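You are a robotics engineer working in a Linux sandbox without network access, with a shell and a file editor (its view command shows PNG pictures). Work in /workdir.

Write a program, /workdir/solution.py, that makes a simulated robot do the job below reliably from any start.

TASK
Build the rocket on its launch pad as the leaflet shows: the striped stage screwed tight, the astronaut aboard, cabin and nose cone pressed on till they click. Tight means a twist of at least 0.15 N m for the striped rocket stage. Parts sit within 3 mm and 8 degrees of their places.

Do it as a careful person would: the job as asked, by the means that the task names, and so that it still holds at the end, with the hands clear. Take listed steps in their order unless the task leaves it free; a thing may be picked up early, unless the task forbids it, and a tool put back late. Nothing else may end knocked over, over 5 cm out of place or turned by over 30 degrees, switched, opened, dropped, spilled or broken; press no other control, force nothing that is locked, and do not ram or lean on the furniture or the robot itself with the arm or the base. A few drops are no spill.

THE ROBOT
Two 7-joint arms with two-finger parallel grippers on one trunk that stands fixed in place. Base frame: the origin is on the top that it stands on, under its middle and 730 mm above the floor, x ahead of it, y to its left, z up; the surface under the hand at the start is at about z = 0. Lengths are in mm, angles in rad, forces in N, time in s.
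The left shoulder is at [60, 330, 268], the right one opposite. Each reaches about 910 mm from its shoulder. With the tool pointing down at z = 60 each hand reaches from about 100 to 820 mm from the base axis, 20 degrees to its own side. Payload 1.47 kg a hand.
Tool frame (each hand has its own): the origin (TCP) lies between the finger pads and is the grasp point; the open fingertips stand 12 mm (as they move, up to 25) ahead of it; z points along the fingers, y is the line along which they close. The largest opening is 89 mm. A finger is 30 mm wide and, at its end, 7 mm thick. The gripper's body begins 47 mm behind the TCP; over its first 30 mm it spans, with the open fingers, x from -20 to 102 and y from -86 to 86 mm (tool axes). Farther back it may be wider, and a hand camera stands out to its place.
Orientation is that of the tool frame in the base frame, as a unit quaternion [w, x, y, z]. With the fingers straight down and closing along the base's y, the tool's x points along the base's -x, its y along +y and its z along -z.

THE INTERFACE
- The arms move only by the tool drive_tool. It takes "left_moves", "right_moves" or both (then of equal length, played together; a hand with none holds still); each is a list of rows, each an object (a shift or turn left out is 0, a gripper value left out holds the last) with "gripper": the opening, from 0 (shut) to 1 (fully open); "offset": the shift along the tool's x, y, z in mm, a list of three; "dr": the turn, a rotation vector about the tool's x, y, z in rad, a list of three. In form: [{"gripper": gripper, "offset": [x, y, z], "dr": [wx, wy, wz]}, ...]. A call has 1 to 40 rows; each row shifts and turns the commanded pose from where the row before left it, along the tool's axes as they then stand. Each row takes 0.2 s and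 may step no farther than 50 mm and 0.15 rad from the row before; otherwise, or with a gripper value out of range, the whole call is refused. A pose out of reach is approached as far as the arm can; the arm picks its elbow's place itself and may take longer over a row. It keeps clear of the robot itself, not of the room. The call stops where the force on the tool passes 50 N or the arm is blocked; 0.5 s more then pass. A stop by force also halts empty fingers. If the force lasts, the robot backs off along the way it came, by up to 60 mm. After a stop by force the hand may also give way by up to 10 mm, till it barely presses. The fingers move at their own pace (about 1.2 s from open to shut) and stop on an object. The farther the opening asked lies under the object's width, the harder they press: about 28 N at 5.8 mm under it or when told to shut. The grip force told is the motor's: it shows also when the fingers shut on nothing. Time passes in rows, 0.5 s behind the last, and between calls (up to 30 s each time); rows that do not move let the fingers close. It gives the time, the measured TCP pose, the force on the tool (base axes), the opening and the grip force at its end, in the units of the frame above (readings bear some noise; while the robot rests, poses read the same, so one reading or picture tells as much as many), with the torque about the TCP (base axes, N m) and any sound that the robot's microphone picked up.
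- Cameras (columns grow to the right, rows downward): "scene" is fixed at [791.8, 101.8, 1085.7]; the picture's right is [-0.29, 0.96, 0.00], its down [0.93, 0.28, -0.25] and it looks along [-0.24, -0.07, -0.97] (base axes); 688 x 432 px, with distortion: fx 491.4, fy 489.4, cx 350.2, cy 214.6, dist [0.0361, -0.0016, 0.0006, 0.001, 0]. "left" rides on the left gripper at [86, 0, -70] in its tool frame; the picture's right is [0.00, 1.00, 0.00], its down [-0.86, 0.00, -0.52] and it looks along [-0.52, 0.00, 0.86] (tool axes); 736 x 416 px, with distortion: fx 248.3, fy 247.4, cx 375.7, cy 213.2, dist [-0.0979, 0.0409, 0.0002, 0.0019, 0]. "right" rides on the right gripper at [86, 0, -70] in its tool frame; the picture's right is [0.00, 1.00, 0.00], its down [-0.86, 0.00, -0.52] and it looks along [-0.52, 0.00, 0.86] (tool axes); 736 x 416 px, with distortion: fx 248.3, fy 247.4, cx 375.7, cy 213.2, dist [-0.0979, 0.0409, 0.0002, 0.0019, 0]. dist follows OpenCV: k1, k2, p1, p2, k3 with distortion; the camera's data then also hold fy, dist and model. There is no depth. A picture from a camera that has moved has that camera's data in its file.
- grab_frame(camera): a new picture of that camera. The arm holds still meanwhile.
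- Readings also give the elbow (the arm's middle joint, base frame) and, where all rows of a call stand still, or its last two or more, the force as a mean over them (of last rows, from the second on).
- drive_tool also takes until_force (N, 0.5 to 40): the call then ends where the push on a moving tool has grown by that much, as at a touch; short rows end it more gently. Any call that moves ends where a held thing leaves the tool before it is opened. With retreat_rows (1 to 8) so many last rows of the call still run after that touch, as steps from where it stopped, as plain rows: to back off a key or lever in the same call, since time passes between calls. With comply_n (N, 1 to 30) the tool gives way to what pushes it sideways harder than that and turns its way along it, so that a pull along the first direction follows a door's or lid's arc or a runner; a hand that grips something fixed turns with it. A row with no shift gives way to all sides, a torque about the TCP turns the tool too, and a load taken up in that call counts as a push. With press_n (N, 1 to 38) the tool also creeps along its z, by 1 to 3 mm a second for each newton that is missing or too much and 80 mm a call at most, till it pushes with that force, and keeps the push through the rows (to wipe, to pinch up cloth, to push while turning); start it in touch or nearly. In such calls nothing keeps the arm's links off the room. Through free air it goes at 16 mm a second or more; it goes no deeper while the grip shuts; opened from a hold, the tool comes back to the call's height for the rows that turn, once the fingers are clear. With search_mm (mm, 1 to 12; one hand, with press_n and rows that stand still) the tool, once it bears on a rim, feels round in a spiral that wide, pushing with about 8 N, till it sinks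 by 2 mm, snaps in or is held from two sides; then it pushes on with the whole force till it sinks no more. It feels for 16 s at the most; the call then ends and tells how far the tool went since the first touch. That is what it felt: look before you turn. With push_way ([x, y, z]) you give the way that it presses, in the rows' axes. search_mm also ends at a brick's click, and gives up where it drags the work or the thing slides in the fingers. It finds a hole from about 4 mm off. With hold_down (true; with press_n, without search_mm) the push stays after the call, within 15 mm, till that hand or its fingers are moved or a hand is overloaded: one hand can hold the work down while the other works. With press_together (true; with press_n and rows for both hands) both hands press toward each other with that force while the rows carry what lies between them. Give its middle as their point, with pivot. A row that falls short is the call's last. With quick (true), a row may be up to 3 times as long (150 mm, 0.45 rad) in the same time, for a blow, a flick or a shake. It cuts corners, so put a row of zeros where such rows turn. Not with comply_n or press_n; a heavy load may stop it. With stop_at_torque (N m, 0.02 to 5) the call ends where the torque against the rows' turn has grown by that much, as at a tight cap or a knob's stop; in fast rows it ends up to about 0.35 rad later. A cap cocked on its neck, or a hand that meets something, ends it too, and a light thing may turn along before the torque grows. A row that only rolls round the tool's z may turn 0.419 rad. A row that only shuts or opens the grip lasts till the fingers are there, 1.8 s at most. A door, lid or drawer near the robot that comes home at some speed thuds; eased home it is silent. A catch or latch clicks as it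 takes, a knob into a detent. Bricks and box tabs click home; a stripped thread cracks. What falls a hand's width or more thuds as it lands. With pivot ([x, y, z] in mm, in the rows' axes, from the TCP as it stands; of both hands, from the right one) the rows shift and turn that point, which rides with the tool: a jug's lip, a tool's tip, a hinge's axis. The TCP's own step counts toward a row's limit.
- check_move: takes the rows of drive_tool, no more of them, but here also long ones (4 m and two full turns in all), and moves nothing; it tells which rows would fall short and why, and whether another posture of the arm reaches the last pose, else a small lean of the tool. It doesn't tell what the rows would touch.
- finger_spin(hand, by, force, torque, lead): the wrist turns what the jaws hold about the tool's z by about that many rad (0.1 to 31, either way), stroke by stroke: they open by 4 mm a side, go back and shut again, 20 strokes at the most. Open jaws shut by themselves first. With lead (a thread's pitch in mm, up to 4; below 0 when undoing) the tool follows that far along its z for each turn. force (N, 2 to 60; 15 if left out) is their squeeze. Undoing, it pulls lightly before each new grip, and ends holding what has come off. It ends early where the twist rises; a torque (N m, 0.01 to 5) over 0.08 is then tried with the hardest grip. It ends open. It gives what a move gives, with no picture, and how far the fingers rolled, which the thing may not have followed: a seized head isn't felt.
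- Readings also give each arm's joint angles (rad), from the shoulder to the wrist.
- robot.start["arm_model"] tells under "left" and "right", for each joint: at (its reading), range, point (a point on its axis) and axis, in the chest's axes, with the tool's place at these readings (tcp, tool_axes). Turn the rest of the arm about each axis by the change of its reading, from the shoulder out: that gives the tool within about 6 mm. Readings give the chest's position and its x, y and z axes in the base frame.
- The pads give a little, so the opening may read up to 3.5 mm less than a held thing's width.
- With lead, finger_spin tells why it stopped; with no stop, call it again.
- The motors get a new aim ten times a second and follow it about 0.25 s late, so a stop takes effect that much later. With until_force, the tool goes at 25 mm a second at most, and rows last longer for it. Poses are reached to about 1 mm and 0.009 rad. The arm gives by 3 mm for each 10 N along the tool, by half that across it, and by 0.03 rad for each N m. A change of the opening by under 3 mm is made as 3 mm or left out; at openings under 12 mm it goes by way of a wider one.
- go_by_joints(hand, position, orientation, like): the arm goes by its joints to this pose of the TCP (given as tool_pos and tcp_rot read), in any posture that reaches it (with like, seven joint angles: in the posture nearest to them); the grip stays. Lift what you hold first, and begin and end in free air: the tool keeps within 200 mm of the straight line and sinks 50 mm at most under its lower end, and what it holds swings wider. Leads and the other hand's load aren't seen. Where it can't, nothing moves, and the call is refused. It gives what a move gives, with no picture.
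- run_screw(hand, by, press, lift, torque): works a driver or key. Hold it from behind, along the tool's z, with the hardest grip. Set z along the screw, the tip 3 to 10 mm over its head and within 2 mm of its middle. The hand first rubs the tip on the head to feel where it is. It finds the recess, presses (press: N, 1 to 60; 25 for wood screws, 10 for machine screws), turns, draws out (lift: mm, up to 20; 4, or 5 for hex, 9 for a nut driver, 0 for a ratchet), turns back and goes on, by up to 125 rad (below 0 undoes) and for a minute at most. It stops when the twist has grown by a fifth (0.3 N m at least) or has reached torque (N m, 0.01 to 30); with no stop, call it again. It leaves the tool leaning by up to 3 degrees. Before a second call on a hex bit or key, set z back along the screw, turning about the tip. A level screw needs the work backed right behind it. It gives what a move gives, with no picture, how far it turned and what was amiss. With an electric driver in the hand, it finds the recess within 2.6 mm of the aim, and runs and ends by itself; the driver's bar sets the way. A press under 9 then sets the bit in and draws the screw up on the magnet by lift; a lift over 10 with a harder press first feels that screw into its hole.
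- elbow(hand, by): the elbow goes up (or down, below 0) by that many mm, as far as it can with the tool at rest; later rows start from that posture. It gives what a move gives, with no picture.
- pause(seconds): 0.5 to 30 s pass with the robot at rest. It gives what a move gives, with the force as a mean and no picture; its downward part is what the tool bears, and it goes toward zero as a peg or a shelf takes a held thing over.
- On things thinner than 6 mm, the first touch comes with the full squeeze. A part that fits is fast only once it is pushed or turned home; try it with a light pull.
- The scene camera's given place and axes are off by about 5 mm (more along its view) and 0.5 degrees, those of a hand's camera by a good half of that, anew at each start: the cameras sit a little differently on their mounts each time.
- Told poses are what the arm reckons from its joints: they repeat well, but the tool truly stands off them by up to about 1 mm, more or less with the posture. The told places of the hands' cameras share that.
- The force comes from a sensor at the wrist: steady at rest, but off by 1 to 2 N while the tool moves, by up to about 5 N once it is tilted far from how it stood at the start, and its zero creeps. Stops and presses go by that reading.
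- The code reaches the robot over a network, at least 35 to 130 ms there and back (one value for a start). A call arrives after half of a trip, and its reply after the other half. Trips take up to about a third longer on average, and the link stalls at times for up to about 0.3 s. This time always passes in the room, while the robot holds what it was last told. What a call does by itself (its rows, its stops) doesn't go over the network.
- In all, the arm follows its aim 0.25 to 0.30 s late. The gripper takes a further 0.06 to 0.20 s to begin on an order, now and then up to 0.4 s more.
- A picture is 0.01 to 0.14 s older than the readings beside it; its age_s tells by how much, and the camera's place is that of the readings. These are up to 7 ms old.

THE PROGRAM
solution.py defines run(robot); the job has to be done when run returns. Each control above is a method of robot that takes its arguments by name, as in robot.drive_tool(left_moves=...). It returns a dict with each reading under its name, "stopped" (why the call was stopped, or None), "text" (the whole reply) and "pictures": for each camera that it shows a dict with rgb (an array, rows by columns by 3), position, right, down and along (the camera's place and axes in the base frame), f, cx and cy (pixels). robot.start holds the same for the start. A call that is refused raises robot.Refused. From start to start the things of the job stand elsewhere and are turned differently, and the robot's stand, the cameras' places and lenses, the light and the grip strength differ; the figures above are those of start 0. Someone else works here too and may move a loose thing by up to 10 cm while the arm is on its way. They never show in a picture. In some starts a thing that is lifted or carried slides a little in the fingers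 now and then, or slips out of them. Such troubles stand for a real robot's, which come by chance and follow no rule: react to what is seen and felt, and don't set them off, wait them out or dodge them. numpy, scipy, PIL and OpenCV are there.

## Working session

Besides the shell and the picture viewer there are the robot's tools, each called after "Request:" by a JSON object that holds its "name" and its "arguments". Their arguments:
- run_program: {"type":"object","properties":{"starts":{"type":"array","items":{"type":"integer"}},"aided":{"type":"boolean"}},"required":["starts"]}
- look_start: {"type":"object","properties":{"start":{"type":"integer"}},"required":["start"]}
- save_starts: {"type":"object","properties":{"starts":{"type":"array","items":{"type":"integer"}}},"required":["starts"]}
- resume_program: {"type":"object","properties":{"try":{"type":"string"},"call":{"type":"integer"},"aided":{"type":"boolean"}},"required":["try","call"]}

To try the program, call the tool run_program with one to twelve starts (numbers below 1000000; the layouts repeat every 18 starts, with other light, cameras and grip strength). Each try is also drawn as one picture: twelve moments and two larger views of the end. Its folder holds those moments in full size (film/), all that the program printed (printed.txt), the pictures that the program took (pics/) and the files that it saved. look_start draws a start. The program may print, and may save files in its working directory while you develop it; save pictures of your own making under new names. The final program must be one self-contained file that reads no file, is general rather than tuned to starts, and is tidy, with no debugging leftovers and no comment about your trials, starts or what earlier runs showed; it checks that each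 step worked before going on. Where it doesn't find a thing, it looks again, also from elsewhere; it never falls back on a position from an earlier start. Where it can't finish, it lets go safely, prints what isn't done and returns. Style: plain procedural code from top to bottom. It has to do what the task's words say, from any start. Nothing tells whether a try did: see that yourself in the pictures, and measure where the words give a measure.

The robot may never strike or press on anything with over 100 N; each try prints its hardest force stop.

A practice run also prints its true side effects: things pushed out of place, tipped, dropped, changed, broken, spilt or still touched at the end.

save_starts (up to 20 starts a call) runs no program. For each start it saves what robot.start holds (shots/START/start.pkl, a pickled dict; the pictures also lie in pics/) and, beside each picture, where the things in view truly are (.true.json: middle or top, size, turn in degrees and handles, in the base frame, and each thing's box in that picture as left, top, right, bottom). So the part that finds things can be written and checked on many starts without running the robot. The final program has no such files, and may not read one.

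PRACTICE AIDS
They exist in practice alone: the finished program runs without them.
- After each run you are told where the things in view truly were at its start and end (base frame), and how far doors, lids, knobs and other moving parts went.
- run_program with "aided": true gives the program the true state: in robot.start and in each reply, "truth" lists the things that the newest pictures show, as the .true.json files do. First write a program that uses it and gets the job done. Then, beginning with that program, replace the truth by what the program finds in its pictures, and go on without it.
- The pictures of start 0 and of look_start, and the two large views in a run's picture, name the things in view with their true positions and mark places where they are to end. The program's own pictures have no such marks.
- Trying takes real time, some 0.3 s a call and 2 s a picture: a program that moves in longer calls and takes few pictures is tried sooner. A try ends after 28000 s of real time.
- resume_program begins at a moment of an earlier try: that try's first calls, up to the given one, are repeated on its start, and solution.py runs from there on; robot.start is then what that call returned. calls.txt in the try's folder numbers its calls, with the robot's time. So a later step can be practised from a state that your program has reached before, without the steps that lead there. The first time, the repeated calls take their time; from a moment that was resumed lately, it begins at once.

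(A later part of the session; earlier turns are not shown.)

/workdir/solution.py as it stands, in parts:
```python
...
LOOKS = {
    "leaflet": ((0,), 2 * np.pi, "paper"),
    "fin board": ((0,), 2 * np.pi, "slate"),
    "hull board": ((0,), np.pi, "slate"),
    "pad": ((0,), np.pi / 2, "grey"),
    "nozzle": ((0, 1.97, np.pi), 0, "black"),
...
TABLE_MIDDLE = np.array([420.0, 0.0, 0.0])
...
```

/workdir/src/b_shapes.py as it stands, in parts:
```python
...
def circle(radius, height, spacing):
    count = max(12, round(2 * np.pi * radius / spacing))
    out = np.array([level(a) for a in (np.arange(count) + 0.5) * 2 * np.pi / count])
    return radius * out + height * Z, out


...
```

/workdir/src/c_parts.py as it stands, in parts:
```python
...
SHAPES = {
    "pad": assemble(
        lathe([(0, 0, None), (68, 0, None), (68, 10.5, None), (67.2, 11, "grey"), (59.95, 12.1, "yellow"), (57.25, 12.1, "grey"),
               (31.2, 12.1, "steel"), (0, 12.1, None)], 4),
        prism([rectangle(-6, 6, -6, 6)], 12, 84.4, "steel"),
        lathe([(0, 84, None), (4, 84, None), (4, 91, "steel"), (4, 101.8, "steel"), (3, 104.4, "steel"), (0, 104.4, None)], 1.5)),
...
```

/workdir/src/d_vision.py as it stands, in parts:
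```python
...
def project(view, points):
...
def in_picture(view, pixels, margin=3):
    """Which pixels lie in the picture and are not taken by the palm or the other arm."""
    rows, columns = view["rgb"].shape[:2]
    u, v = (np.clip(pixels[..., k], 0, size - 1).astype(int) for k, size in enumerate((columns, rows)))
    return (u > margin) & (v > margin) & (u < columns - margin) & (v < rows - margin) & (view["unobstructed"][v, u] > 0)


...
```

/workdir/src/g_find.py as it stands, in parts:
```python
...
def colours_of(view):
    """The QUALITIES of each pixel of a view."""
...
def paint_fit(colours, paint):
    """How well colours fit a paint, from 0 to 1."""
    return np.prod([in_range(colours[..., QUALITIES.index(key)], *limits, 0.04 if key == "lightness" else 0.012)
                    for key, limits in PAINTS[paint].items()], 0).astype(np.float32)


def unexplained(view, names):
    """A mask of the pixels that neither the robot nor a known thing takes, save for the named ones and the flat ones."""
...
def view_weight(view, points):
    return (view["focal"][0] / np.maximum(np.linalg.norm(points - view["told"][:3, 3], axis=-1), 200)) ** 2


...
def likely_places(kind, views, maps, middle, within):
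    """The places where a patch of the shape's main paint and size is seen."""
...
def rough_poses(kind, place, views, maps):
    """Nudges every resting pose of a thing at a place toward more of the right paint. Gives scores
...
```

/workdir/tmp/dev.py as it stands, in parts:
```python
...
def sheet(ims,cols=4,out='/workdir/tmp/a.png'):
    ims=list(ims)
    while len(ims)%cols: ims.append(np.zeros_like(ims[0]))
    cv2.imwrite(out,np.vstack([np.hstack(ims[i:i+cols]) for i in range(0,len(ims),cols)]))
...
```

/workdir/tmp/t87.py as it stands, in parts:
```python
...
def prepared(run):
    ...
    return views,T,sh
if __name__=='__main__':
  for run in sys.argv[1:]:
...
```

```bash
cd /workdir; sort -s -k1,1 tmp/o1.txt tmp/o2.txt
```

```text
018_start19 nozz 0.69 1/0 | stag 0.53 1/0 | tail 0.51 1/0 | cabi 0.46 2/2 | ring 0.67 1/1 | nose 0.53 1/-2 | astr 0.42 1/1 25s
018_start21 nozz 0.66 1/1 | stag 0.62 0/0 | tail 0.56 1/0 | cabi 0.48 2/-0 | ring 0.68 0/1 | nose 0.62 1/-1 | astr 0.42 1/1 38s
020_start22 nozz 0.61 0/4 | stag 0.46 0/1 | tail 0.56 0/0 | cabi 0.33 2/6 | ring 0.65 1/1 | nose 0.49 1/-1 | astr 0.38 0/1 37s
020_start23 nozz 0.67 1/0 | stag 0.52 2/-4 | tail 0.54 0/0 | cabi 0.32 1/1 | ring 0.68 1/1 | nose 0.58 1/-1 | astr 0.44 0/0 31s
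022_start24 nozz 0.62 1/-0 | stag 0.51 4/7 | tail 0.43 2/1 | cabi 0.45 1/1 | ring 0.69 1/2 | nose 0.67 1/-1 | astr 0.45 1/0 43s
022_start25 nozz 0.55 1/-1 | stag 0.47 1/1 | tail 0.47 1/1 | cabi 0.41 2/1 | ring 0.58 1/1 | nose 0.47 2/1 | astr 0.34 2/6 36s
023_start42 nozz 0.62 1/3 | stag 0.60 1/2 | tail 0.44 2/3 | cabi 0.45 1/1 | ring 0.66 0/1 | nose 0.63 1/-2 | astr 0.45 1/0 57s
023_start44 nozz 0.66 1/1 | stag 0.58 0/0 | tail 0.50 1/1 | cabi 0.43 1/6 | ring 0.68 1/1 | nose 0.49 0/-2 | astr 0.37 1/1 34s
023_start45 nozz 0.65 0/1 | stag 0.54 2/6 | tail 0.40 1/2 | cabi 0.42 0/2 | ring 0.64 0/5 | nose 0.58 1/-1 | astr 0.38 1/1 57s
023_start47 nozz 0.51 4/144? | stag 0.52 1/1 | tail 0.51 1/0 | cabi 0.45 0/7 | ring 0.67 1/1 | nose 0.64 2/-2 | astr 0.40 1/1 33s
024_start26 nozz 0.60 0/0 | stag 0.59 0/0 | tail 0.51 1/0 | cabi 0.47 1/6 | ring 0.55 1/1 | nose 0.55 1/-2 | astr 0.44 1/1 34s
024_start27 nozz 0.69 1/1 | stag 0.58 3/2 | tail 0.38 1/0 | cabi 0.30 2/7 | ring 0.64 1/2 | nose 0.41 0/-1 | astr 0.20 2/3 60s
024_start28 nozz 0.63 0/1 | stag 0.58 1/-0 | tail 0.54 1/1 | cabi 0.41 1/1 | ring 0.66 1/1 | nose 0.65 1/-0 | astr 0.39 0/0 36s
024_start29 nozz 0.56 1/2 | stag 0.50 2/1 | tail 0.47 1/1 | cabi 0.45 3/3 | ring 0.62 2/2 | nose 0.61 2/-2 | astr 0.37 4/1 37s
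025_start30 nozz 0.59 1/2 | stag 0.46 2/0 | tail 0.34 4/3 | cabi 0.39 2/3 | ring 0.64 1/1 | nose 0.69 1/-5 | astr 0.36 1/1 39s
025_start31 nozz 0.51 3/151? | stag 0.56 3/-12 | tail 0.52 3/-0 | cabi 0.39 1/1 | ring 0.67 2/0 | nose 0.45 1/-2 | astr 0.41 0/1 34s
025_start32 nozz 0.57 0/-1 | stag 0.62 1/0 | tail 0.46 1/1 | cabi 0.41 1/1 | ring 0.64 0/1 | nose 0.69 2/-6 | astr 0.39 1/0 31s
025_start33 nozz 0.65 1/2 | stag 0.59 0/-0 | tail 0.52 1/0 | cabi 0.12 11/33? | ring 0.59 1/1 | nose 0.63 1/0 | astr 0.47 1/0 27s
025_start34 nozz 0.62 2/169? | stag 0.56 0/1 | tail 0.47 1/1 | cabi 0.39 0/1 | ring 0.69 1/1 | nose 0.52 1/-1 | astr 0.39 0/1 35s
025_start35 nozz 0.68 0/0 | stag 0.58 1/0 | tail 0.51 0/0 | cabi 0.13 12/32? | ring 0.69 0/1 | nose 0.57 1/-0 | astr 0.46 1/2 22s
025_start37 nozz 0.64 0/0 | stag 0.50 1/1 | tail 0.46 0/0 | cabi 0.39 2/5 | ring 0.62 1/1 | nose 0.53 1/-2 | astr 0.38 0/1 26s
025_start65 nozz 0.47 3/-5 | stag 0.52 0/0 | tail 0.51 0/0 | cabi 0.41 1/5 | ring 0.70 1/1 | nose 0.61 1/-1 | astr 0.38 2/1 42s
029_start39 nozz 0.50 2/3 | stag 0.59 2/3 | tail 0.46 1/2 | cabi 0.47 2/-2 | ring 0.70 2/0 | nose 0.59 1/-1 | astr 0.41 1/0 24s
032_start36 nozz 0.66 0/0 | stag 0.60 0/0 | tail 0.50 0/1 | cabi 0.46 1/1 | ring 0.65 0/2 | nose 0.57 1/-1 | astr 0.42 1/1 18s
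032_start38 nozz 0.60 1/0 | stag 0.57 1/1 | tail 0.44 1/1 | cabi 0.43 6/1 | ring 0.66 1/1 | nose 0.44 4/-1 | astr 0.24 1/1 35s
032_start40 nozz 0.65 0/-0 | stag 0.49 2/2 | tail 0.59 1/0 | cabi 0.44 1/0 | ring 0.70 1/0 | nose 0.55 0/-1 | astr 0.41 0/1 41s
032_start41 nozz 0.64 1/1 | stag 0.41 8/5 | tail 0.52 1/0 | cabi 0.39 1/2 | ring 0.65 1/1 | nose 0.58 1/-1 | astr 0.40 1/0 33s
032_start43 nozz 0.47 5/113? | stag 0.49 1/1 | tail 0.47 1/0 | cabi 0.42 0/3 | ring 0.69 2/0 | nose 0.53 2/-4 | astr 0.40 1/1 48s
032_start46 nozz 0.60 1/1 | stag 0.64 2/0 | tail 0.54 1/1 | cabi 0.38 2/3 | ring 0.62 1/1 | nose 0.59 1/-0 | astr 0.38 2/0 47s
038_start209 nozz 0.49 4/121? | stag 0.54 1/0 | tail 0.52 1/0 | cabi 0.37 2/6 | ring 0.65 0/1 | nose 0.57 2/-1 | astr 0.32 370/144!! 34s
038_start210 nozz 0.62 1/3 | stag 0.48 0/0 | tail 0.38 1/-1 | cabi 0.30 1/5 | ring 0.63 1/2 | nose 0.69 1/-4 | astr 0.37 1/1 56s
038_start247 nozz 0.69 0/0 | stag 0.58 2/-11 | tail 0.59 0/0 | cabi 0.49 1/1 | ring 0.68 1/1 | nose 0.62 0/-1 | astr 0.45 0/1 39s
038_start274 nozz 0.60 1/3 | stag 0.39 1/1 | tail 0.47 0/0 | cabi 0.42 0/0 | ring 0.69 1/1 | nose 0.60 1/-1 | astr 0.39 1/1 32s
039_start103 nozz 0.54 4/151? | stag 0.42 3/-11 | tail 0.51 1/0 | cabi 0.45 1/4 | ring 0.68 1/2 | nose 0.50 1/-1 | astr 0.29 582/80!! 27s
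039_start229 nozz 0.52 5/151? | stag 0.53 3/-13 | tail 0.52 1/-1 | cabi 0.44 1/1 | ring 0.64 0/1 | nose 0.56 0/-1 | astr 0.45 1/0 41s
039_start232 nozz 0.67 0/1 | stag 0.52 1/3 | tail 0.40 1/0 | cabi 0.27 2/2 | ring 0.68 1/2 | nose 0.34 4/-0 | astr 0.42 1/1 62s
039_start250 nozz 0.49 3/150? | stag 0.54 1/1 | tail 0.11 844/80!! | cabi 0.37 0/5 | ring 0.62 2/1 | nose 0.49 1/-2 | astr 0.37 0/1 58s
039_start266 nozz 0.53 1/-0 | stag 0.66 1/0 | tail 0.30 2/1 | cabi 0.34 2/2 | ring 0.64 1/1 | nose 0.37 1/-5 | astr 0.32 3/2 60s
039_start271 nozz 0.66 1/0 | stag 0.48 1/1 | tail 0.42 0/0 | cabi 0.41 0/6 | ring 0.55 0/2 | nose 0.57 0/-1 | astr 0.40 1/0 49s
```

```bash
cd /workdir; export OMP_NUM_THREADS=1; cat > tmp/t88.py <<'E'
src=open('/workdir/tmp/t87.py').read();exec(src[:src.index("if __name__")])
ims=[]
for a in sys.argv[1:]:
    run,name=a.split(':');views,T,sh=prepared(run);del sh;c=np.array(T[name]['centre']);shape=SHAPES[name]
    masks=[unexplained(v,[name]) for v in views]
    maps = [{paint: (2 * paint_fit(colours_of(view), paint) - 1) * mask for paint in set(shape["paints"])} for view, mask in zip(views, masks)]
    print(a,c)
    for pl in likely_places(name,views,maps,TABLE_MIDDLE,680): print('   ',pl,round(rough_poses(name,pl,views,maps)[0][0],1))
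    best=sorted(range(len(views)),key=lambda i:-view_weight(views[i],c)*in_picture(views[i],project(views[i],c)))[:2]
    for i in best:
        v=views[i];ims.append(cv2.resize(v['raw'][...,::-1],(368,208)))
        ims.append(cv2.resize(np.dstack([np.clip(128+127*maps[i][LOOKS[name][2]],0,255).astype(np.uint8)]*3),(368,208)))
        cv2.circle(ims[-1],tuple((project(v,c)/2).astype(int)),12,(0,0,255))
sheet(ims,4)
E
python3 tmp/t88.py 038_start209:astronaut 039_start103:astronaut 039_start250:tail 025_start33:cabin 024_start27:astronaut 032_start38:astronaut
```

```text
038_start209:astronaut [194. 226.  23.]
    [289.01 581.48  16.15] 7.1
    [199.56 226.79  16.15] 13.7
    [298.26 661.68  16.15] 1.1
    [489.49 195.94  16.15] -4.2
    [551.17 180.52  16.15] -3.6
039_start103:astronaut [526.  67.  23.]
    [289.01 584.57  16.15] 7.2
    [529.58  66.4   16.15] -0.8
    [304.43 658.59  16.15] 1.3
    [529.58 158.93  16.15] -2.7
    [461.73 195.94  16.15] -9.9
    [199.56 556.81  16.15] -8.2
039_start250:tail [ 458. -335.   34.]
    [463.51 -99.56  22.75] 40.3
    [ 451.25 -344.81   22.75] 33.7
    [271.39 468.63  22.75] 36.6
    [218.25 484.98  22.75] 32.9
    [488.04 534.03  22.75] 39.8
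    [295.92 309.21  22.75] 46.2
025_start33:cabin [605. 522.  28.]
    [ 468.03 -366.87   12.59] 86.7
    [601.11 505.99  12.59] 63.2
024_start27:astronaut [299. 312.  23.]
    [301.34 310.06  16.15] 14.7
    [551.17 291.56  16.15] -2.6
    [495.66 288.47  16.15] -2.0
032_start38:astronaut [345. 127.  23.]
    [344.53 128.09  16.15] 13.3
    [464.81 251.46  16.15] -2.4
    [523.42 248.38  16.15] -2.2
    [363.03 251.46  16.15] -6.7
    [406.21 670.93  16.15] -7.9
```

View /workdir/tmp/a.png

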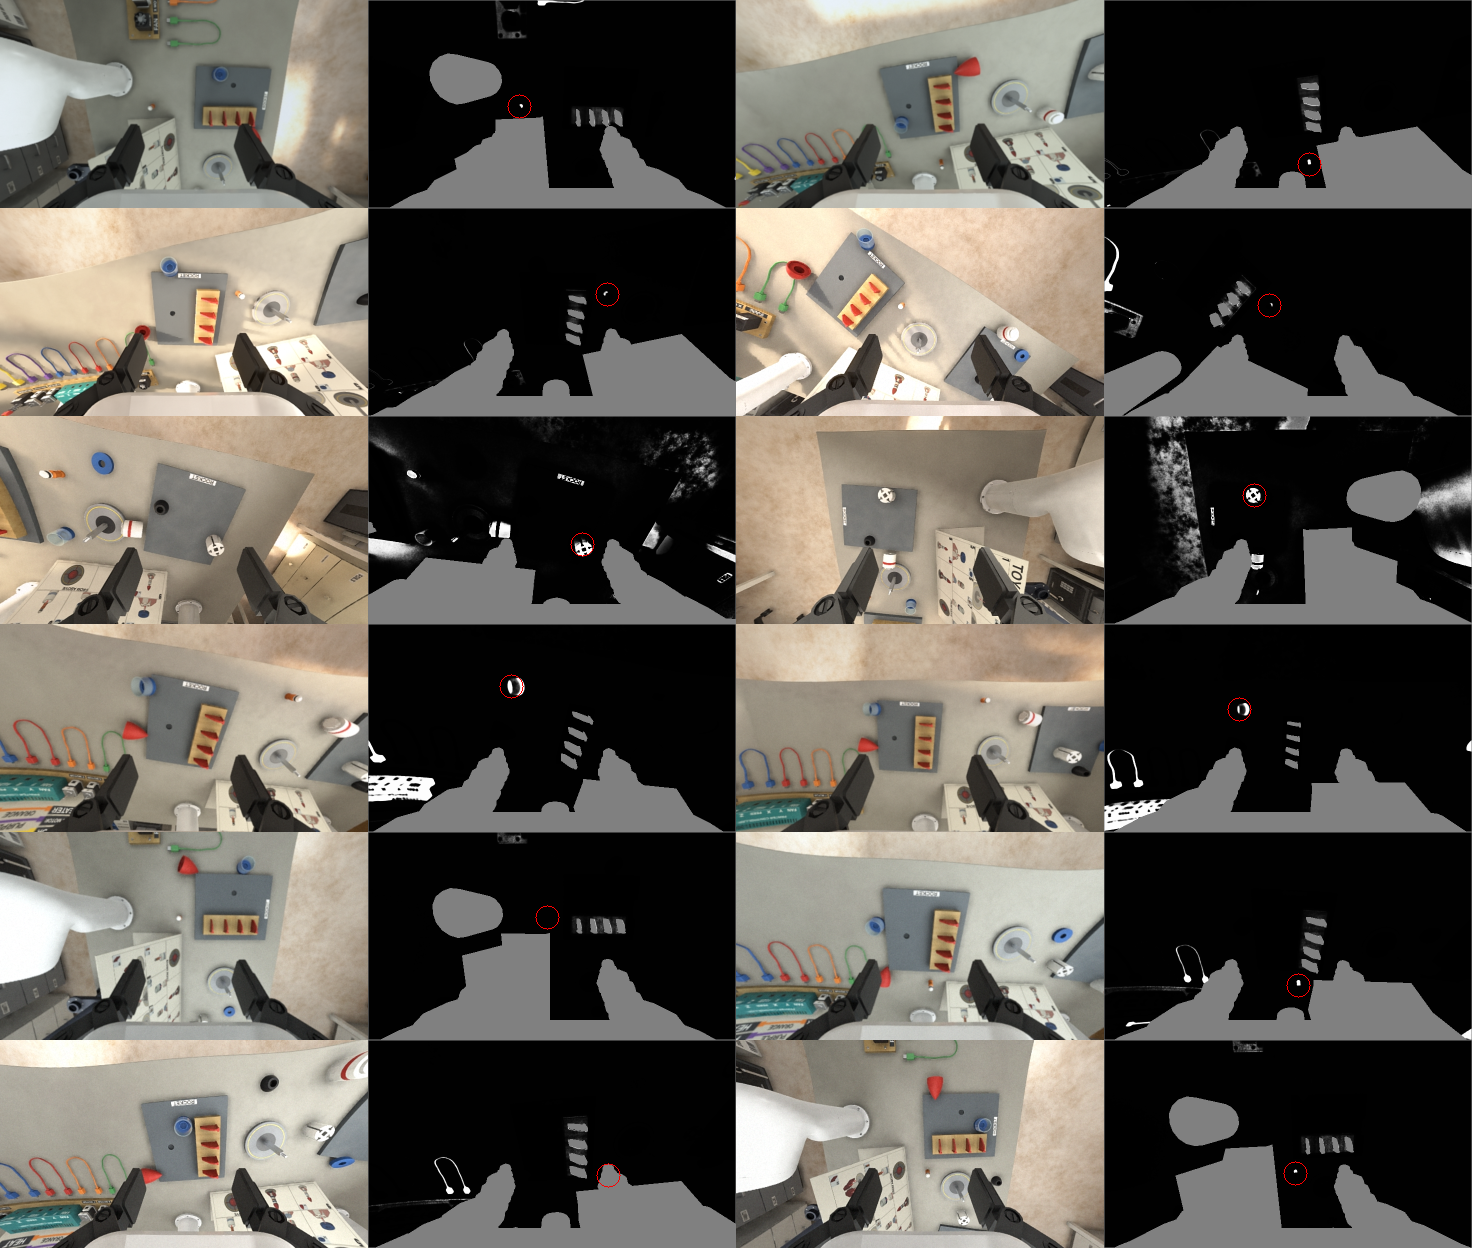

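```bash
cd /workdir; ls src tmp | head -150; wc -l src/*.py
```

```text
src:
a_head.py
b_shapes.py
c_parts.py
d_vision.py
e_arms.py
f_look.py
g_find.py
h_locate.py
i_grasp.py
j_build.py
m_main.py
z_dev.py

tmp:
a.png
all15.sh
all27.sh
b.png
b1.png
b2.png
b3.png
base87.txt
both.sh
cache_18.pkl
cache_19.pkl
cache_20.pkl
cache_21.pkl
cache_22.pkl
cache_23.pkl
cache_24.pkl
cache_25.pkl
cache_26.pkl
cache_27.pkl
cache_28.pkl
cache_29.pkl
cache_30.pkl
cache_31.pkl
cache_32.pkl
cache_33.pkl
cache_34.pkl
cache_35.pkl
cal0.pkl
cal_018_start19.pkl
cal_018_start21.pkl
collect.py
core0.py
dev.py
drop.py
e1.py
e2.py
ed.py
f.sh
free.npy
kin.py
lag.py
lay.py
layouts.pkl
lint.py
m0.png
m1.png
m2.png
mksurvey.py
mont.py
nose.py
o1.txt
o2.txt
p1.py
stand.py
stop.py
sum.sh
sv
svs
t1.py
t10.py
t11.py
t12.py
t13.py
t14.py
t15.py
t16.py
t17.py
t18.py
t19.py
t2.py
t20.py
t21.py
t22.py
t23.py
t24.py
t25.py
t26.py
t27.py
t28.py
t29.py
t3.py
t30.py
t31.py
t32.py
t33.py
t34.py
t35.py
t36.py
t37.py
t38.py
t39.py
t4.py
t40.py
t41.py
t42.py
t43.py
t44.py
t45.py
t46.py
t47.py
t48.py
t49.py
t5.py
t50.py
t51.py
t52.py
t53.py
t54.py
t55.py
t56.py
t57.py
t58.py
t6.py
t60.py
t61.py
t62.py
t63.py
t64.py
t65.py
t66.py
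t67.py
t7.py
t70.py
t8.py
t80.py
t81.py
t82.py
t83.py
t84.py
t85.py
t86.py
t87.py
t88.py
t9.py
tab.py
    86 src/a_head.py
   169 src/b_shapes.py
    92 src/c_parts.py
   126 src/d_vision.py
   331 src/e_arms.py
   117 src/f_look.py
   362 src/g_find.py
   199 src/h_locate.py
   313 src/i_grasp.py
   278 src/j_build.py
    54 src/m_main.py
   119 src/z_dev.py
  2246 total
```

```bash
cd /workdir; cat src/g_find.py
```

```text
# ------------------------------------------------------------------------------------- finding

# The ranges of each paint's warmth (red over blue), tint (green over both) and lightness, as
# logarithms of their ratios to the table's.
QUALITIES = ("warmth", "tint", "lightness")
PAINTS = {
    "red": dict(warmth=(0.4, 9), tint=(-9, -0.12)),
    "orange": dict(warmth=(0.55, 9), tint=(-0.14, 0.2)),
    "blue": dict(warmth=(-9, -0.4)),
    "bluish": dict(warmth=(-9, -0.21)),
    "glass": dict(warmth=(-9, -0.21)),
    "slate": dict(warmth=(-0.28, -0.115)),
    "white": dict(warmth=(-0.2, 0.1), lightness=(0.17, 9)),
    "black": dict(lightness=(-9, -0.6)),
}

# For each kind of part: the leans of its axis in which it can rest, the turn about that axis that
# leaves it as it was (0 for any), and the paint that it is first noticed by.
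LOOKS = {
    "nozzle": ((0, 1.97, np.pi), 0, "black"),
    "tail": ((0, 1.57, np.pi), np.pi / 2, "white"),
    "fin": ((0, 1.57, -1.57), 2 * np.pi, "red"),
    "ring": ((0, 1.57), 0, "blue"),
    "stage": ((0, 1.57, np.pi), 0, "white"),
    "cabin": ((0, 1.57, np.pi), 0, "blue"),
    "astronaut": ((0, 1.57), 0, "orange"),
    "nose": ((0, 1.85), 0, "red"),
}

# What stands flat on the table and is found by its outline alone, with the turn that leaves that outline as it was.
FURNITURE = {"fin board": 2 * np.pi, "hull board": np.pi, "pad": 0.1, "leaflet": 2 * np.pi}
FLAT = ("fin board", "hull board", "pad")
TABLE_MIDDLE = np.array([420.0, 0.0, 0.0])
GRID_PITCH = 3.5

# Steps (shift and turn) that shake a doubtful fit out of a wrong match: they tip a part about its foot, or shift it.
SHAKES = [size * np.r_[15 * level(angle), level(angle + np.pi / 2)]
          for size in (0.35, 0.2) for angle in np.arange(6) * np.pi / 3 + size * 3]
SHAKES += [np.r_[corner, 0, 0, 0] for corner in itertools.product((2.5, -2.5), repeat=3)]


def cover(view, mask, points):
    """Blacks out in a mask what the hull of some points covers."""
    points = points[carry(inverse(camera_pose(view)), points)[:, 2] > 12]
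    if len(points) > 2:
        cv2.fillConvexPoly(mask, cv2.convexHull(np.clip(project(view, points), -3000, 3000).astype(np.int32)), 0)


def mask_robot(view):
    """Notes which pixels show no arm at all, and which at least not the arm of the other hand."""
    directions = unit([d for d in itertools.product((-1, 0, 1), repeat=3) if any(d)])
    mask = np.ones(view["rgb"].shape[:2], np.float32)
    if view["camera"] in HANDS:
        mask[-40:, 130:-110] = 0
    for hand in sorted(HANDS, key=lambda hand: hand == view["camera"]):
        view["unobstructed"] = mask.copy() if hand == view["camera"] else mask
        (centres,), radii = arm_balls(hand, joint_angles(hand)[None], finger_gap(hand))
        for centre, radius in zip(centres, radii):
            if np.linalg.norm(centre - view["told"][:3, 3]) > radius + 25:
                cover(view, mask, centre + (radius + 2) * directions)
    view["free"] = mask


def gauge_table(views):
    """Notes the table's colour as each camera shows it."""
    grid = np.array(list(itertools.product(range(200, 660, 12), range(-600, 600, 12), [0.0])))
    for camera in {view["camera"] for view in views}:
        colours = []
        for view in (view for view in views if view["camera"] == camera):
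            pixels = project(view, grid)
            free = in_picture(view, pixels) & (sample(view["free"], pixels)[:, 0] == 1)
            colours.append(np.log(sample(view["rgb"], pixels)[free, 0] + 4))
        colours = np.vstack(colours)
        warmth = colours[:, 0] - colours[:, 2]
        usual = max(warmth[::20], key=lambda value: (np.abs(warmth - value) < 0.02).sum())
        STATE["table"][camera] = np.median(colours[np.abs(warmth - usual) < 0.03], 0)


def in_range(values, low, high, blur):
    return (np.tanh((values - low) / (blur + 0.15 * abs(low))) - np.tanh((values - high) / (blur + 0.15 * abs(high)))) / 2


def colours_of(view):
    """The QUALITIES of each pixel of a view."""
    if "colours" not in view:
        logs = (np.log(view["rgb"] + 4) - STATE["table"][view["camera"]]).astype(np.float32)
        warmth, bright = logs[..., 0] - logs[..., 2], logs.max(2)
        slate = in_range(warmth, *PAINTS["slate"]["warmth"], 0.012)
        ground = (slate + in_range(warmth, -0.035, 0.035, 0.012)) * view["free"] * (bright > -0.9) + 1e-4
        total, weight = (cv2.blur(cv2.blur(image.astype(np.float32), (91, 91)), (91, 91))
                         for image in (ground * (bright + 0.25 * slate), ground))
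        lightness = bright - total / weight + np.clip(view["rgb"].min(2) - 215, 0, 30) / 200
        view["colours"] = np.dstack([warmth, logs[..., 1] - logs[..., ::2].mean(2), lightness]).astype(np.float32)
    return view["colours"]


def paint_fit(colours, paint):
    """How well colours fit a paint, from 0 to 1."""
    return np.prod([in_range(colours[..., QUALITIES.index(key)], *limits, 0.04 if key == "lightness" else 0.012)
                    for key, limits in PAINTS[paint].items()], 0).astype(np.float32)


def unexplained(view, names):
    """A mask of the pixels that neither the robot nor a known thing takes, save for the named ones and the flat ones."""
    mask = view["free"].copy()
    for name, thing in STATE["things"].items():
        if name not in names and name not in FLAT:
            for piece in thing["shape"]["pieces"]:
                cover(view, mask, carry(thing["pose"], piece["corners"]))
    mask[[0, -1]] = mask[:, [0, -1]] = 0
    return mask


def view_weight(view, points):
    return (view["focal"][0] / np.maximum(np.linalg.norm(points - view["told"][:3, 3], axis=-1), 200)) ** 2


def sureness(paint, upward):
    """How surely a paint shows as such on a side that faces so far up: white is shaded, glass gleams."""
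    return np.clip(upward, 0.3, 1) if paint == "white" else 0.15 if paint == "glass" else 1


def paint_scores(shape, poses, views, maps):
    """How much of the right paint the shape would cover in each pose, less the wrong paint."""
    some = slice(240)
    points = shape["spots"][some] @ poses[:, :3, :3].transpose(0, 2, 1) + poses[:, None, :3, 3]
    normals = shape["normals"][some] @ poses[:, :3, :3].transpose(0, 2, 1)
    total = np.zeros(len(poses))
    for view, images in zip(views, maps):
        pixels = project(view, points)
        areas = np.maximum((normals * unit(view["told"][:3, 3] - points)).sum(2), 0) * view_weight(view, poses[:1, :3, 3])
        for paint, image in images.items():
            own = shape["paints"][some] == paint
            if own.any():
                total += (np.maximum(sample(image, pixels[:, own]), -sureness(paint, normals[:, own, 2])) * areas[:, own]).sum(1)
    return total


def paint_height(kind):
    """The mean height of a kind of thing's main paint."""
    return SHAPES[kind]["spots"][SHAPES[kind]["paints"] == LOOKS[kind][2], 2].mean()


def likely_places(kind, views, maps, middle, within):
    """The places where a patch of the shape's main paint and size is seen."""
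    shape, paint = SHAPES[kind], LOOKS[kind][2]
    pitch = shape["radius"] / 8
    steps = np.arange(-within - 3 * shape["radius"], within + 3 * shape["radius"], pitch)
    grid = np.stack(np.meshgrid(middle[0] + steps, middle[1] + steps, 6 + 0.8 * paint_height(kind)), -1)[:, :, 0]
    heat, weight = 0, 0.1
    for view, images in zip(views, maps):
        values, share = sample(images[paint], project(view, grid)), view_weight(view, grid)
        heat, weight = heat + share * np.maximum(values, 0), weight + share * np.abs(values)
    heat = cv2.GaussianBlur(heat / weight, (0, 0), 2.5)
    lines = np.ones((1, 29)), np.ones((29, 1)), np.eye(21), np.eye(21)[::-1]
    heat -= np.max([cv2.morphologyEx(heat, cv2.MORPH_OPEN, line.astype(np.uint8)) for line in lines], 0)
    peaks = (heat == cv2.dilate(heat, np.ones((9, 9)))) & (heat > 0.03) & (np.linalg.norm((grid - middle)[..., :2], axis=2) < within)
    return grid[peaks][np.argsort(-heat[peaks])[:6]]


def nudged(shape, poses, steps, highest):
    """The poses moved by steps (shift and turn), with the shape's lowest point between the table and a height."""
    result = poses.copy()
    result[:, :3, :3] = Rotation.from_rotvec(steps[:, 3:]).as_matrix() @ poses[:, :3, :3]
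    result[:, :3, 3] += steps[:, :3] + (poses - result)[:, :3, :3] @ shape["middle"]
    lowest = (result[:, 2, :3] @ shape["corners"].T).min(1) + result[:, 2, 3]
    result[:, 2, 3] += np.clip(lowest, 0, highest) - lowest
    return result


def rough_poses(kind, place, views, maps):
    """Nudges every resting pose of a thing at a place toward more of the right paint. Gives scores
    and poses, the best first."""
    shape, (leans, period, _) = SHAPES[kind], LOOKS[kind]
    poses = np.array([shift(*place) @ spin(angle) @ spin(lean, X) @ shift(*-shape["middle"]) for lean in leans
                      for angle in np.arange(0, 2 * np.pi if abs(np.sin(lean)) > 0.1 else max(period, 0.1), np.pi / 6)])
    above = place * [1, 1, 0] + [[0, 0, 33]]
    by_rack = "fin board" in STATE["things"] and depth(SHAPES["fin board"], carry(inverse(pose_of("fin board")), above))[0] > -15
    highest = 34 if by_rack else 12
    poses = nudged(shape, poses, np.zeros((len(poses), 6)), highest / 2)
    ways = np.diag([0.2 * shape["radius"], 0.2 * shape["radius"], 4, 0.13, 0.13, 0.2])
    for scale, count in ((1, 36), (1, 12), (0.7, 8), (0.5, 6), (0.35, 6), (0.25, 5), (0.15, 5), (0.08, 5)):
        steps = np.vstack([np.zeros(6), scale * ways, -scale * ways])
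        neighbours = nudged(shape, np.repeat(poses, len(steps), 0), np.tile(steps, (len(poses), 1)), highest)
        scores = paint_scores(shape, neighbours, views, maps)
        here, ahead, back = np.split(scores.reshape(len(poses), -1), [1, 1 + len(ways)], 1)
        shares = np.clip((ahead - back) / np.maximum(4 * here - 2 * (ahead + back), 1e-3), -1, 1)
        poses, scores = nudged(shape, poses, scale * shares @ ways, highest), scores.reshape(len(poses), -1).max(1)
        axes, kept = poses[:, :3, 2] + poses[:, :3, 0] * (period > 2), []
        for k in np.argsort(-scores):
            if all(angle_between(axes[k], axes[other]) > 0.25 for other in kept):
                kept.append(k)
        poses, scores = poses[kept[:count]], scores[kept[:count]]
    return list(zip(scores, poses))


def edge_support(shape, pose, views, others, riders=()):
    """For each visible point of a shape's outline, how well an edge in the views bears it out."""
    matches = [match_edges(view, *seen_outline(view, shape, pose, others, riders), 2) for view in views]
    return np.concatenate([clearness * np.exp(-(distance / 1.2) ** 2) for _, distance, clearness in matches])


def edge_share(shape, pose, views, others, riders=()):
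    """The share of a shape's visible outline that the views bear out."""
    edges = edge_support(shape, pose, views, others, riders)
    return edges.sum() / (len(edges) + 10)


def square_up(shape, pose, views, others, slack):
    """Turns a round shape with a square part about its axis, till that part lies on its edges too."""
    pose = max((pose @ spin(angle) for angle in np.arange(9) * np.pi / 18),
               key=lambda pose: (edge_support(shape, pose, views, others) - 0.2).sum())
    return fit(shape, pose, views, (3, 2), slack, others=others)


def paint_support(shape, pose, views, others):
    """The share of a shape's visible paint that the views bear out."""
    paints, areas = [], []
    for view in views:
        eye, points = camera_pose(view)[:3, 3], carry(pose, shape["spots"])
        facing, pixels = (shape["normals"] @ pose[:3, :3].T * unit(eye - points)).sum(1), project(view, points)
        seen = (facing > 0.2) & in_picture(view, pixels)
        seen[seen] = ~hidden(points[seen], eye, view["blockers"] + [(shape, pose, 0.6), *others])
        for paint in set(shape["paints"][seen]):
            own = seen & (shape["paints"] == paint)
            paints += list(paint_fit(sample(colours_of(view), pixels[own])[:, 0], paint))
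            areas += list(facing[own] * sureness(paint, shape["normals"][own] @ pose[2, :3]) * view_weight(view, points[own]))
    return np.dot(paints, areas) / (np.sum(areas) + 1)


def judge(shape, pose, views, others=()):
    """The evidence for a shape in a pose: all that its edges gather, and the share of its edges and
    paint that the pictures bear out."""
    edges, painted = edge_support(shape, pose, views, others), paint_support(shape, pose, views, others)
    return (edges - 0.2).sum() * painted, edges.sum() / (len(edges) + 10) * painted


def sharpen(kind, pose, views, others):
    """Fits a kind of part to the edges, from a rough pose. Gives the evidence, the share borne out and the pose."""
    shape, slack = SHAPES[kind], (10, 10, 10, 0.3, 0.3, 0.5)
    close = max(view_weight(view, pose[:3, 3]) for view in views) > 1
    pose = fit(shape, pose, views, (8, 5, 3, 2) if close else (5, 3, 2), slack, others=others)
    if kind == "tail":
        pose = square_up(shape, pose, views, others, slack)
    return (*judge(shape, pose, views, others), pose)


def evidence_of(entry):
    return entry[0]


def shake(kind, entry, views, others):
    """A fit, or a better one nearby if it is in doubt."""
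    for step in SHAKES:
        if 0.06 < entry[1] < 0.45:
            pose = moved(entry[2], step, carry(entry[2], SHAPES[kind]["middle"]))
            entry = max(entry, sharpen(kind, pose, views, others), key=evidence_of)
    return entry


def settle(kind, poses, views, others):
    """The best fit from some rough poses, which is also tried upside down and level."""
    entry = shake(kind, max((sharpen(kind, pose, views, others) for pose in poses), key=evidence_of), views, others)
    if np.pi in LOOKS[kind][0]:
        flips = [entry[2] @ shift(z=2 * pivot) @ spin(np.pi, X) for pivot in (SHAPES[kind]["middle"][2], paint_height(kind))]
        flipped = max((sharpen(kind, pose, views, others) for pose in flips), key=evidence_of)
        if flipped[0] > entry[0]:
            entry = shake(kind, flipped, views, others)
    axis = entry[2][:3, 2]
    if 0.7 < abs(axis[2]) < 0.99:
        step = np.r_[0, 0, 0, turn_vector(swing(axis, Z * np.sign(axis[2])))]
        levelled = moved(entry[2], step, carry(entry[2], paint_height(kind) * Z))
        entry = max(entry, sharpen(kind, levelled, views, others), key=evidence_of)
    return entry


def sightings(name, views, masks, middle, within, others):
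    """The best pose of a thing at each place where it may be, with the share of it that is borne out."""
    kind = kind_of(name)
    shape = SHAPES[kind]
    maps = [{paint: (2 * paint_fit(colours_of(view), paint) - 1) * mask for paint in set(shape["paints"])}
            for view, mask in zip(views, masks)]
    rough = [rough_poses(kind, place, views, maps) for place in likely_places(kind, views, maps, middle, within)]
    rough.sort(key=lambda poses: -poses[0][0])
    groups = [[pose for score, pose in poses if score > max(0.6 * poses[0][0], 0.15 * rough[0][0][0], 0)] for poses in rough[:4]]
    if name in STATE["things"] and np.linalg.norm(middle_of(name) - middle) < within:
        groups.append([pose_of(name), fit(shape, pose_of(name), views, (12, 8, 5), (10, 10, 0.1, 0.002, 0.002, 0.02), others=others)])
    result = []
    for poses in filter(None, groups):
        place, spots = carry(poses[0], shape["middle"]), carry(poses[0], shape["spots"])
        nearby = [(other, pose, least) for other, pose, least in others
                  if np.linalg.norm(carry(pose, other["middle"]) - place) < other["radius"] + shape["radius"] + 100]
        best = sorted(views, key=lambda view: -view_weight(view, place) * sample(view["free"], project(view, spots)).mean()
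                      * in_picture(view, project(view, place)))
        result.append(settle(kind, poses, best[:3], nearby))
    return result


def search(names, views, middle, within):
    """Looks for things within a distance of a place. Gives for those found how much is borne out, and the pose."""
    masks, others = [unexplained(view, names) for view in views], solids(names)
    places, found = [], {}
    for row, name in enumerate(names):
        shape = SHAPES[kind_of(name)]
        for _, share, pose in sorted(sightings(name, views, masks, middle, within, others), key=evidence_of, reverse=True):
            place = carry(pose, shape["middle"])
            column = next((k for k, other in enumerate(places) if np.linalg.norm(other - place) < 0.7 * shape["radius"]), len(places))
            places += [place] * (column == len(places))
            doubted = any(name == other and np.linalg.norm(place - spot) < 20 for other, spot in STATE["not there"])
            found.setdefault((row, column), (share * (0.5 if doubted and within > 150 else 1), pose))
    gains = [[np.log1p(found.get((row, column), (0,))[0] / 0.05) for column in range(len(places))] for row in range(len(names))]
    pairs = zip(*linear_sum_assignment(gains, maximize=True))
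    return {names[row]: found[row, column] for row, column in pairs if (row, column) in found}


def edge_field(views, masks, grid):
    """The edges that the views agree on in a level grid, as complex numbers: their clearness, at twice their direction."""
    total, weight = 0, 1
    for view, mask in zip(views, masks):
        pixels = project(view, grid)
        image, seen = np.log(sample(view["rgb"], pixels) + 20), cv2.erode(sample(mask, pixels), np.ones((3, 3)))
        square = ((cv2.Sobel(image, -1, 0, 1) - 1j * cv2.Sobel(image, -1, 1, 0)) ** 2).sum(2)
        total, weight = total + seen * square / (np.abs(square) + 0.1), weight + seen
    return (cv2.GaussianBlur((total / weight).real, (0, 0), 1.2) + 1j * cv2.GaussianBlur((total / weight).imag, (0, 0), 1.2))


def outline_places(name, views, middle, within):
    """The free places on the table, as poses, where the level edges of a piece of furniture are borne out best."""
    shape, masks = SHAPES[name], [unexplained(view, [name]) for view in views]
    count = fft.next_fast_len(int(2 * (within + shape["radius"]) / GRID_PITCH))
    steps = GRID_PITCH * (np.arange(count) - count // 2)
    grid = np.stack(np.meshgrid(middle[0] + steps, middle[1] + steps, 0.0), -1)[:, :, 0]
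    edges = shape["edges"][np.abs(shape["edges"][:, 5]) < 0.1]
    heights = np.round(edges[:, 2] / 12)
    layers = [edges[heights == height] for height in np.unique(heights) if np.mean(heights == height) > 0.05]
    fields = [fft.fft2(edge_field(views, masks, grid + layer[:, 2].mean() * Z)) for layer in layers]
    best, yaws = np.zeros((2, count, count))
    for yaw in np.arange(0, FURNITURE[name], 8 / shape["radius"]):
        patterns = np.zeros((len(layers), count, count), np.complex64)
        for pattern, layer in zip(patterns, layers):
            points, tangents = (layer[:, k:k + 3] @ turn(yaw * Z).T for k in (0, 3))
            np.add.at(pattern, tuple(np.round(points[:, 1::-1].T / GRID_PITCH).astype(int)), (tangents @ [1, 1j, 0]) ** 2)
        votes = fft.ifft2(sum(field * fft.fft2(pattern).conj() for field, pattern in zip(fields, patterns))).real
        best, yaws = np.maximum(best, votes), np.where(votes > best, yaw, yaws)
    peaks = (best == cv2.dilate(best, np.ones((13, 13)))) & (np.linalg.norm((grid - middle)[..., :2], axis=2) < within)
    for other in (other for other in ("stand", *FURNITURE) if other != name and other in STATE["things"]):
        peaks[peaks] = depth(SHAPES[other], carry(inverse(pose_of(other)), grid[peaks] + 6 * Z)) < -0.7 * shape["corners"].max(0)[:2].min()
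    return [shift(*grid[peaks][k]) @ spin(yaws[peaks][k]) for k in np.argsort(-best[peaks])[:12]]


def find_furniture(name, views, middle=TABLE_MIDDLE, within=680, least=0.25):
    """Notes the place of a piece of furniture if the views show it clearly enough. Tells whether they do."""
    shape, others, slack = SHAPES[name], solids([name]), (20, 20, 0.3, 0.002, 0.002, 0.3)
    poses = [fit(shape, pose, views, (8, 5, 3, 2), slack, others=others) for pose in outline_places(name, views, middle, within)]
    pose = max(poses, key=lambda pose: (edge_support(shape, pose, views, others) - 0.13).sum(), default=None)
    if 'DEBUG' in globals(): DEBUG.append(sorted([(round((e - 0.13).sum()), round(e.sum() / (len(e) + 10), 2), p) for p in poses for e in [edge_support(shape, p, views, others)]], key=lambda x: -x[0]))  # DEV
    if pose is None or edge_share(shape, pose, views, others) < least:
        return False
    note(name, square_up(shape, pose, views, others, slack) if name == "pad" else pose)
    return True
```

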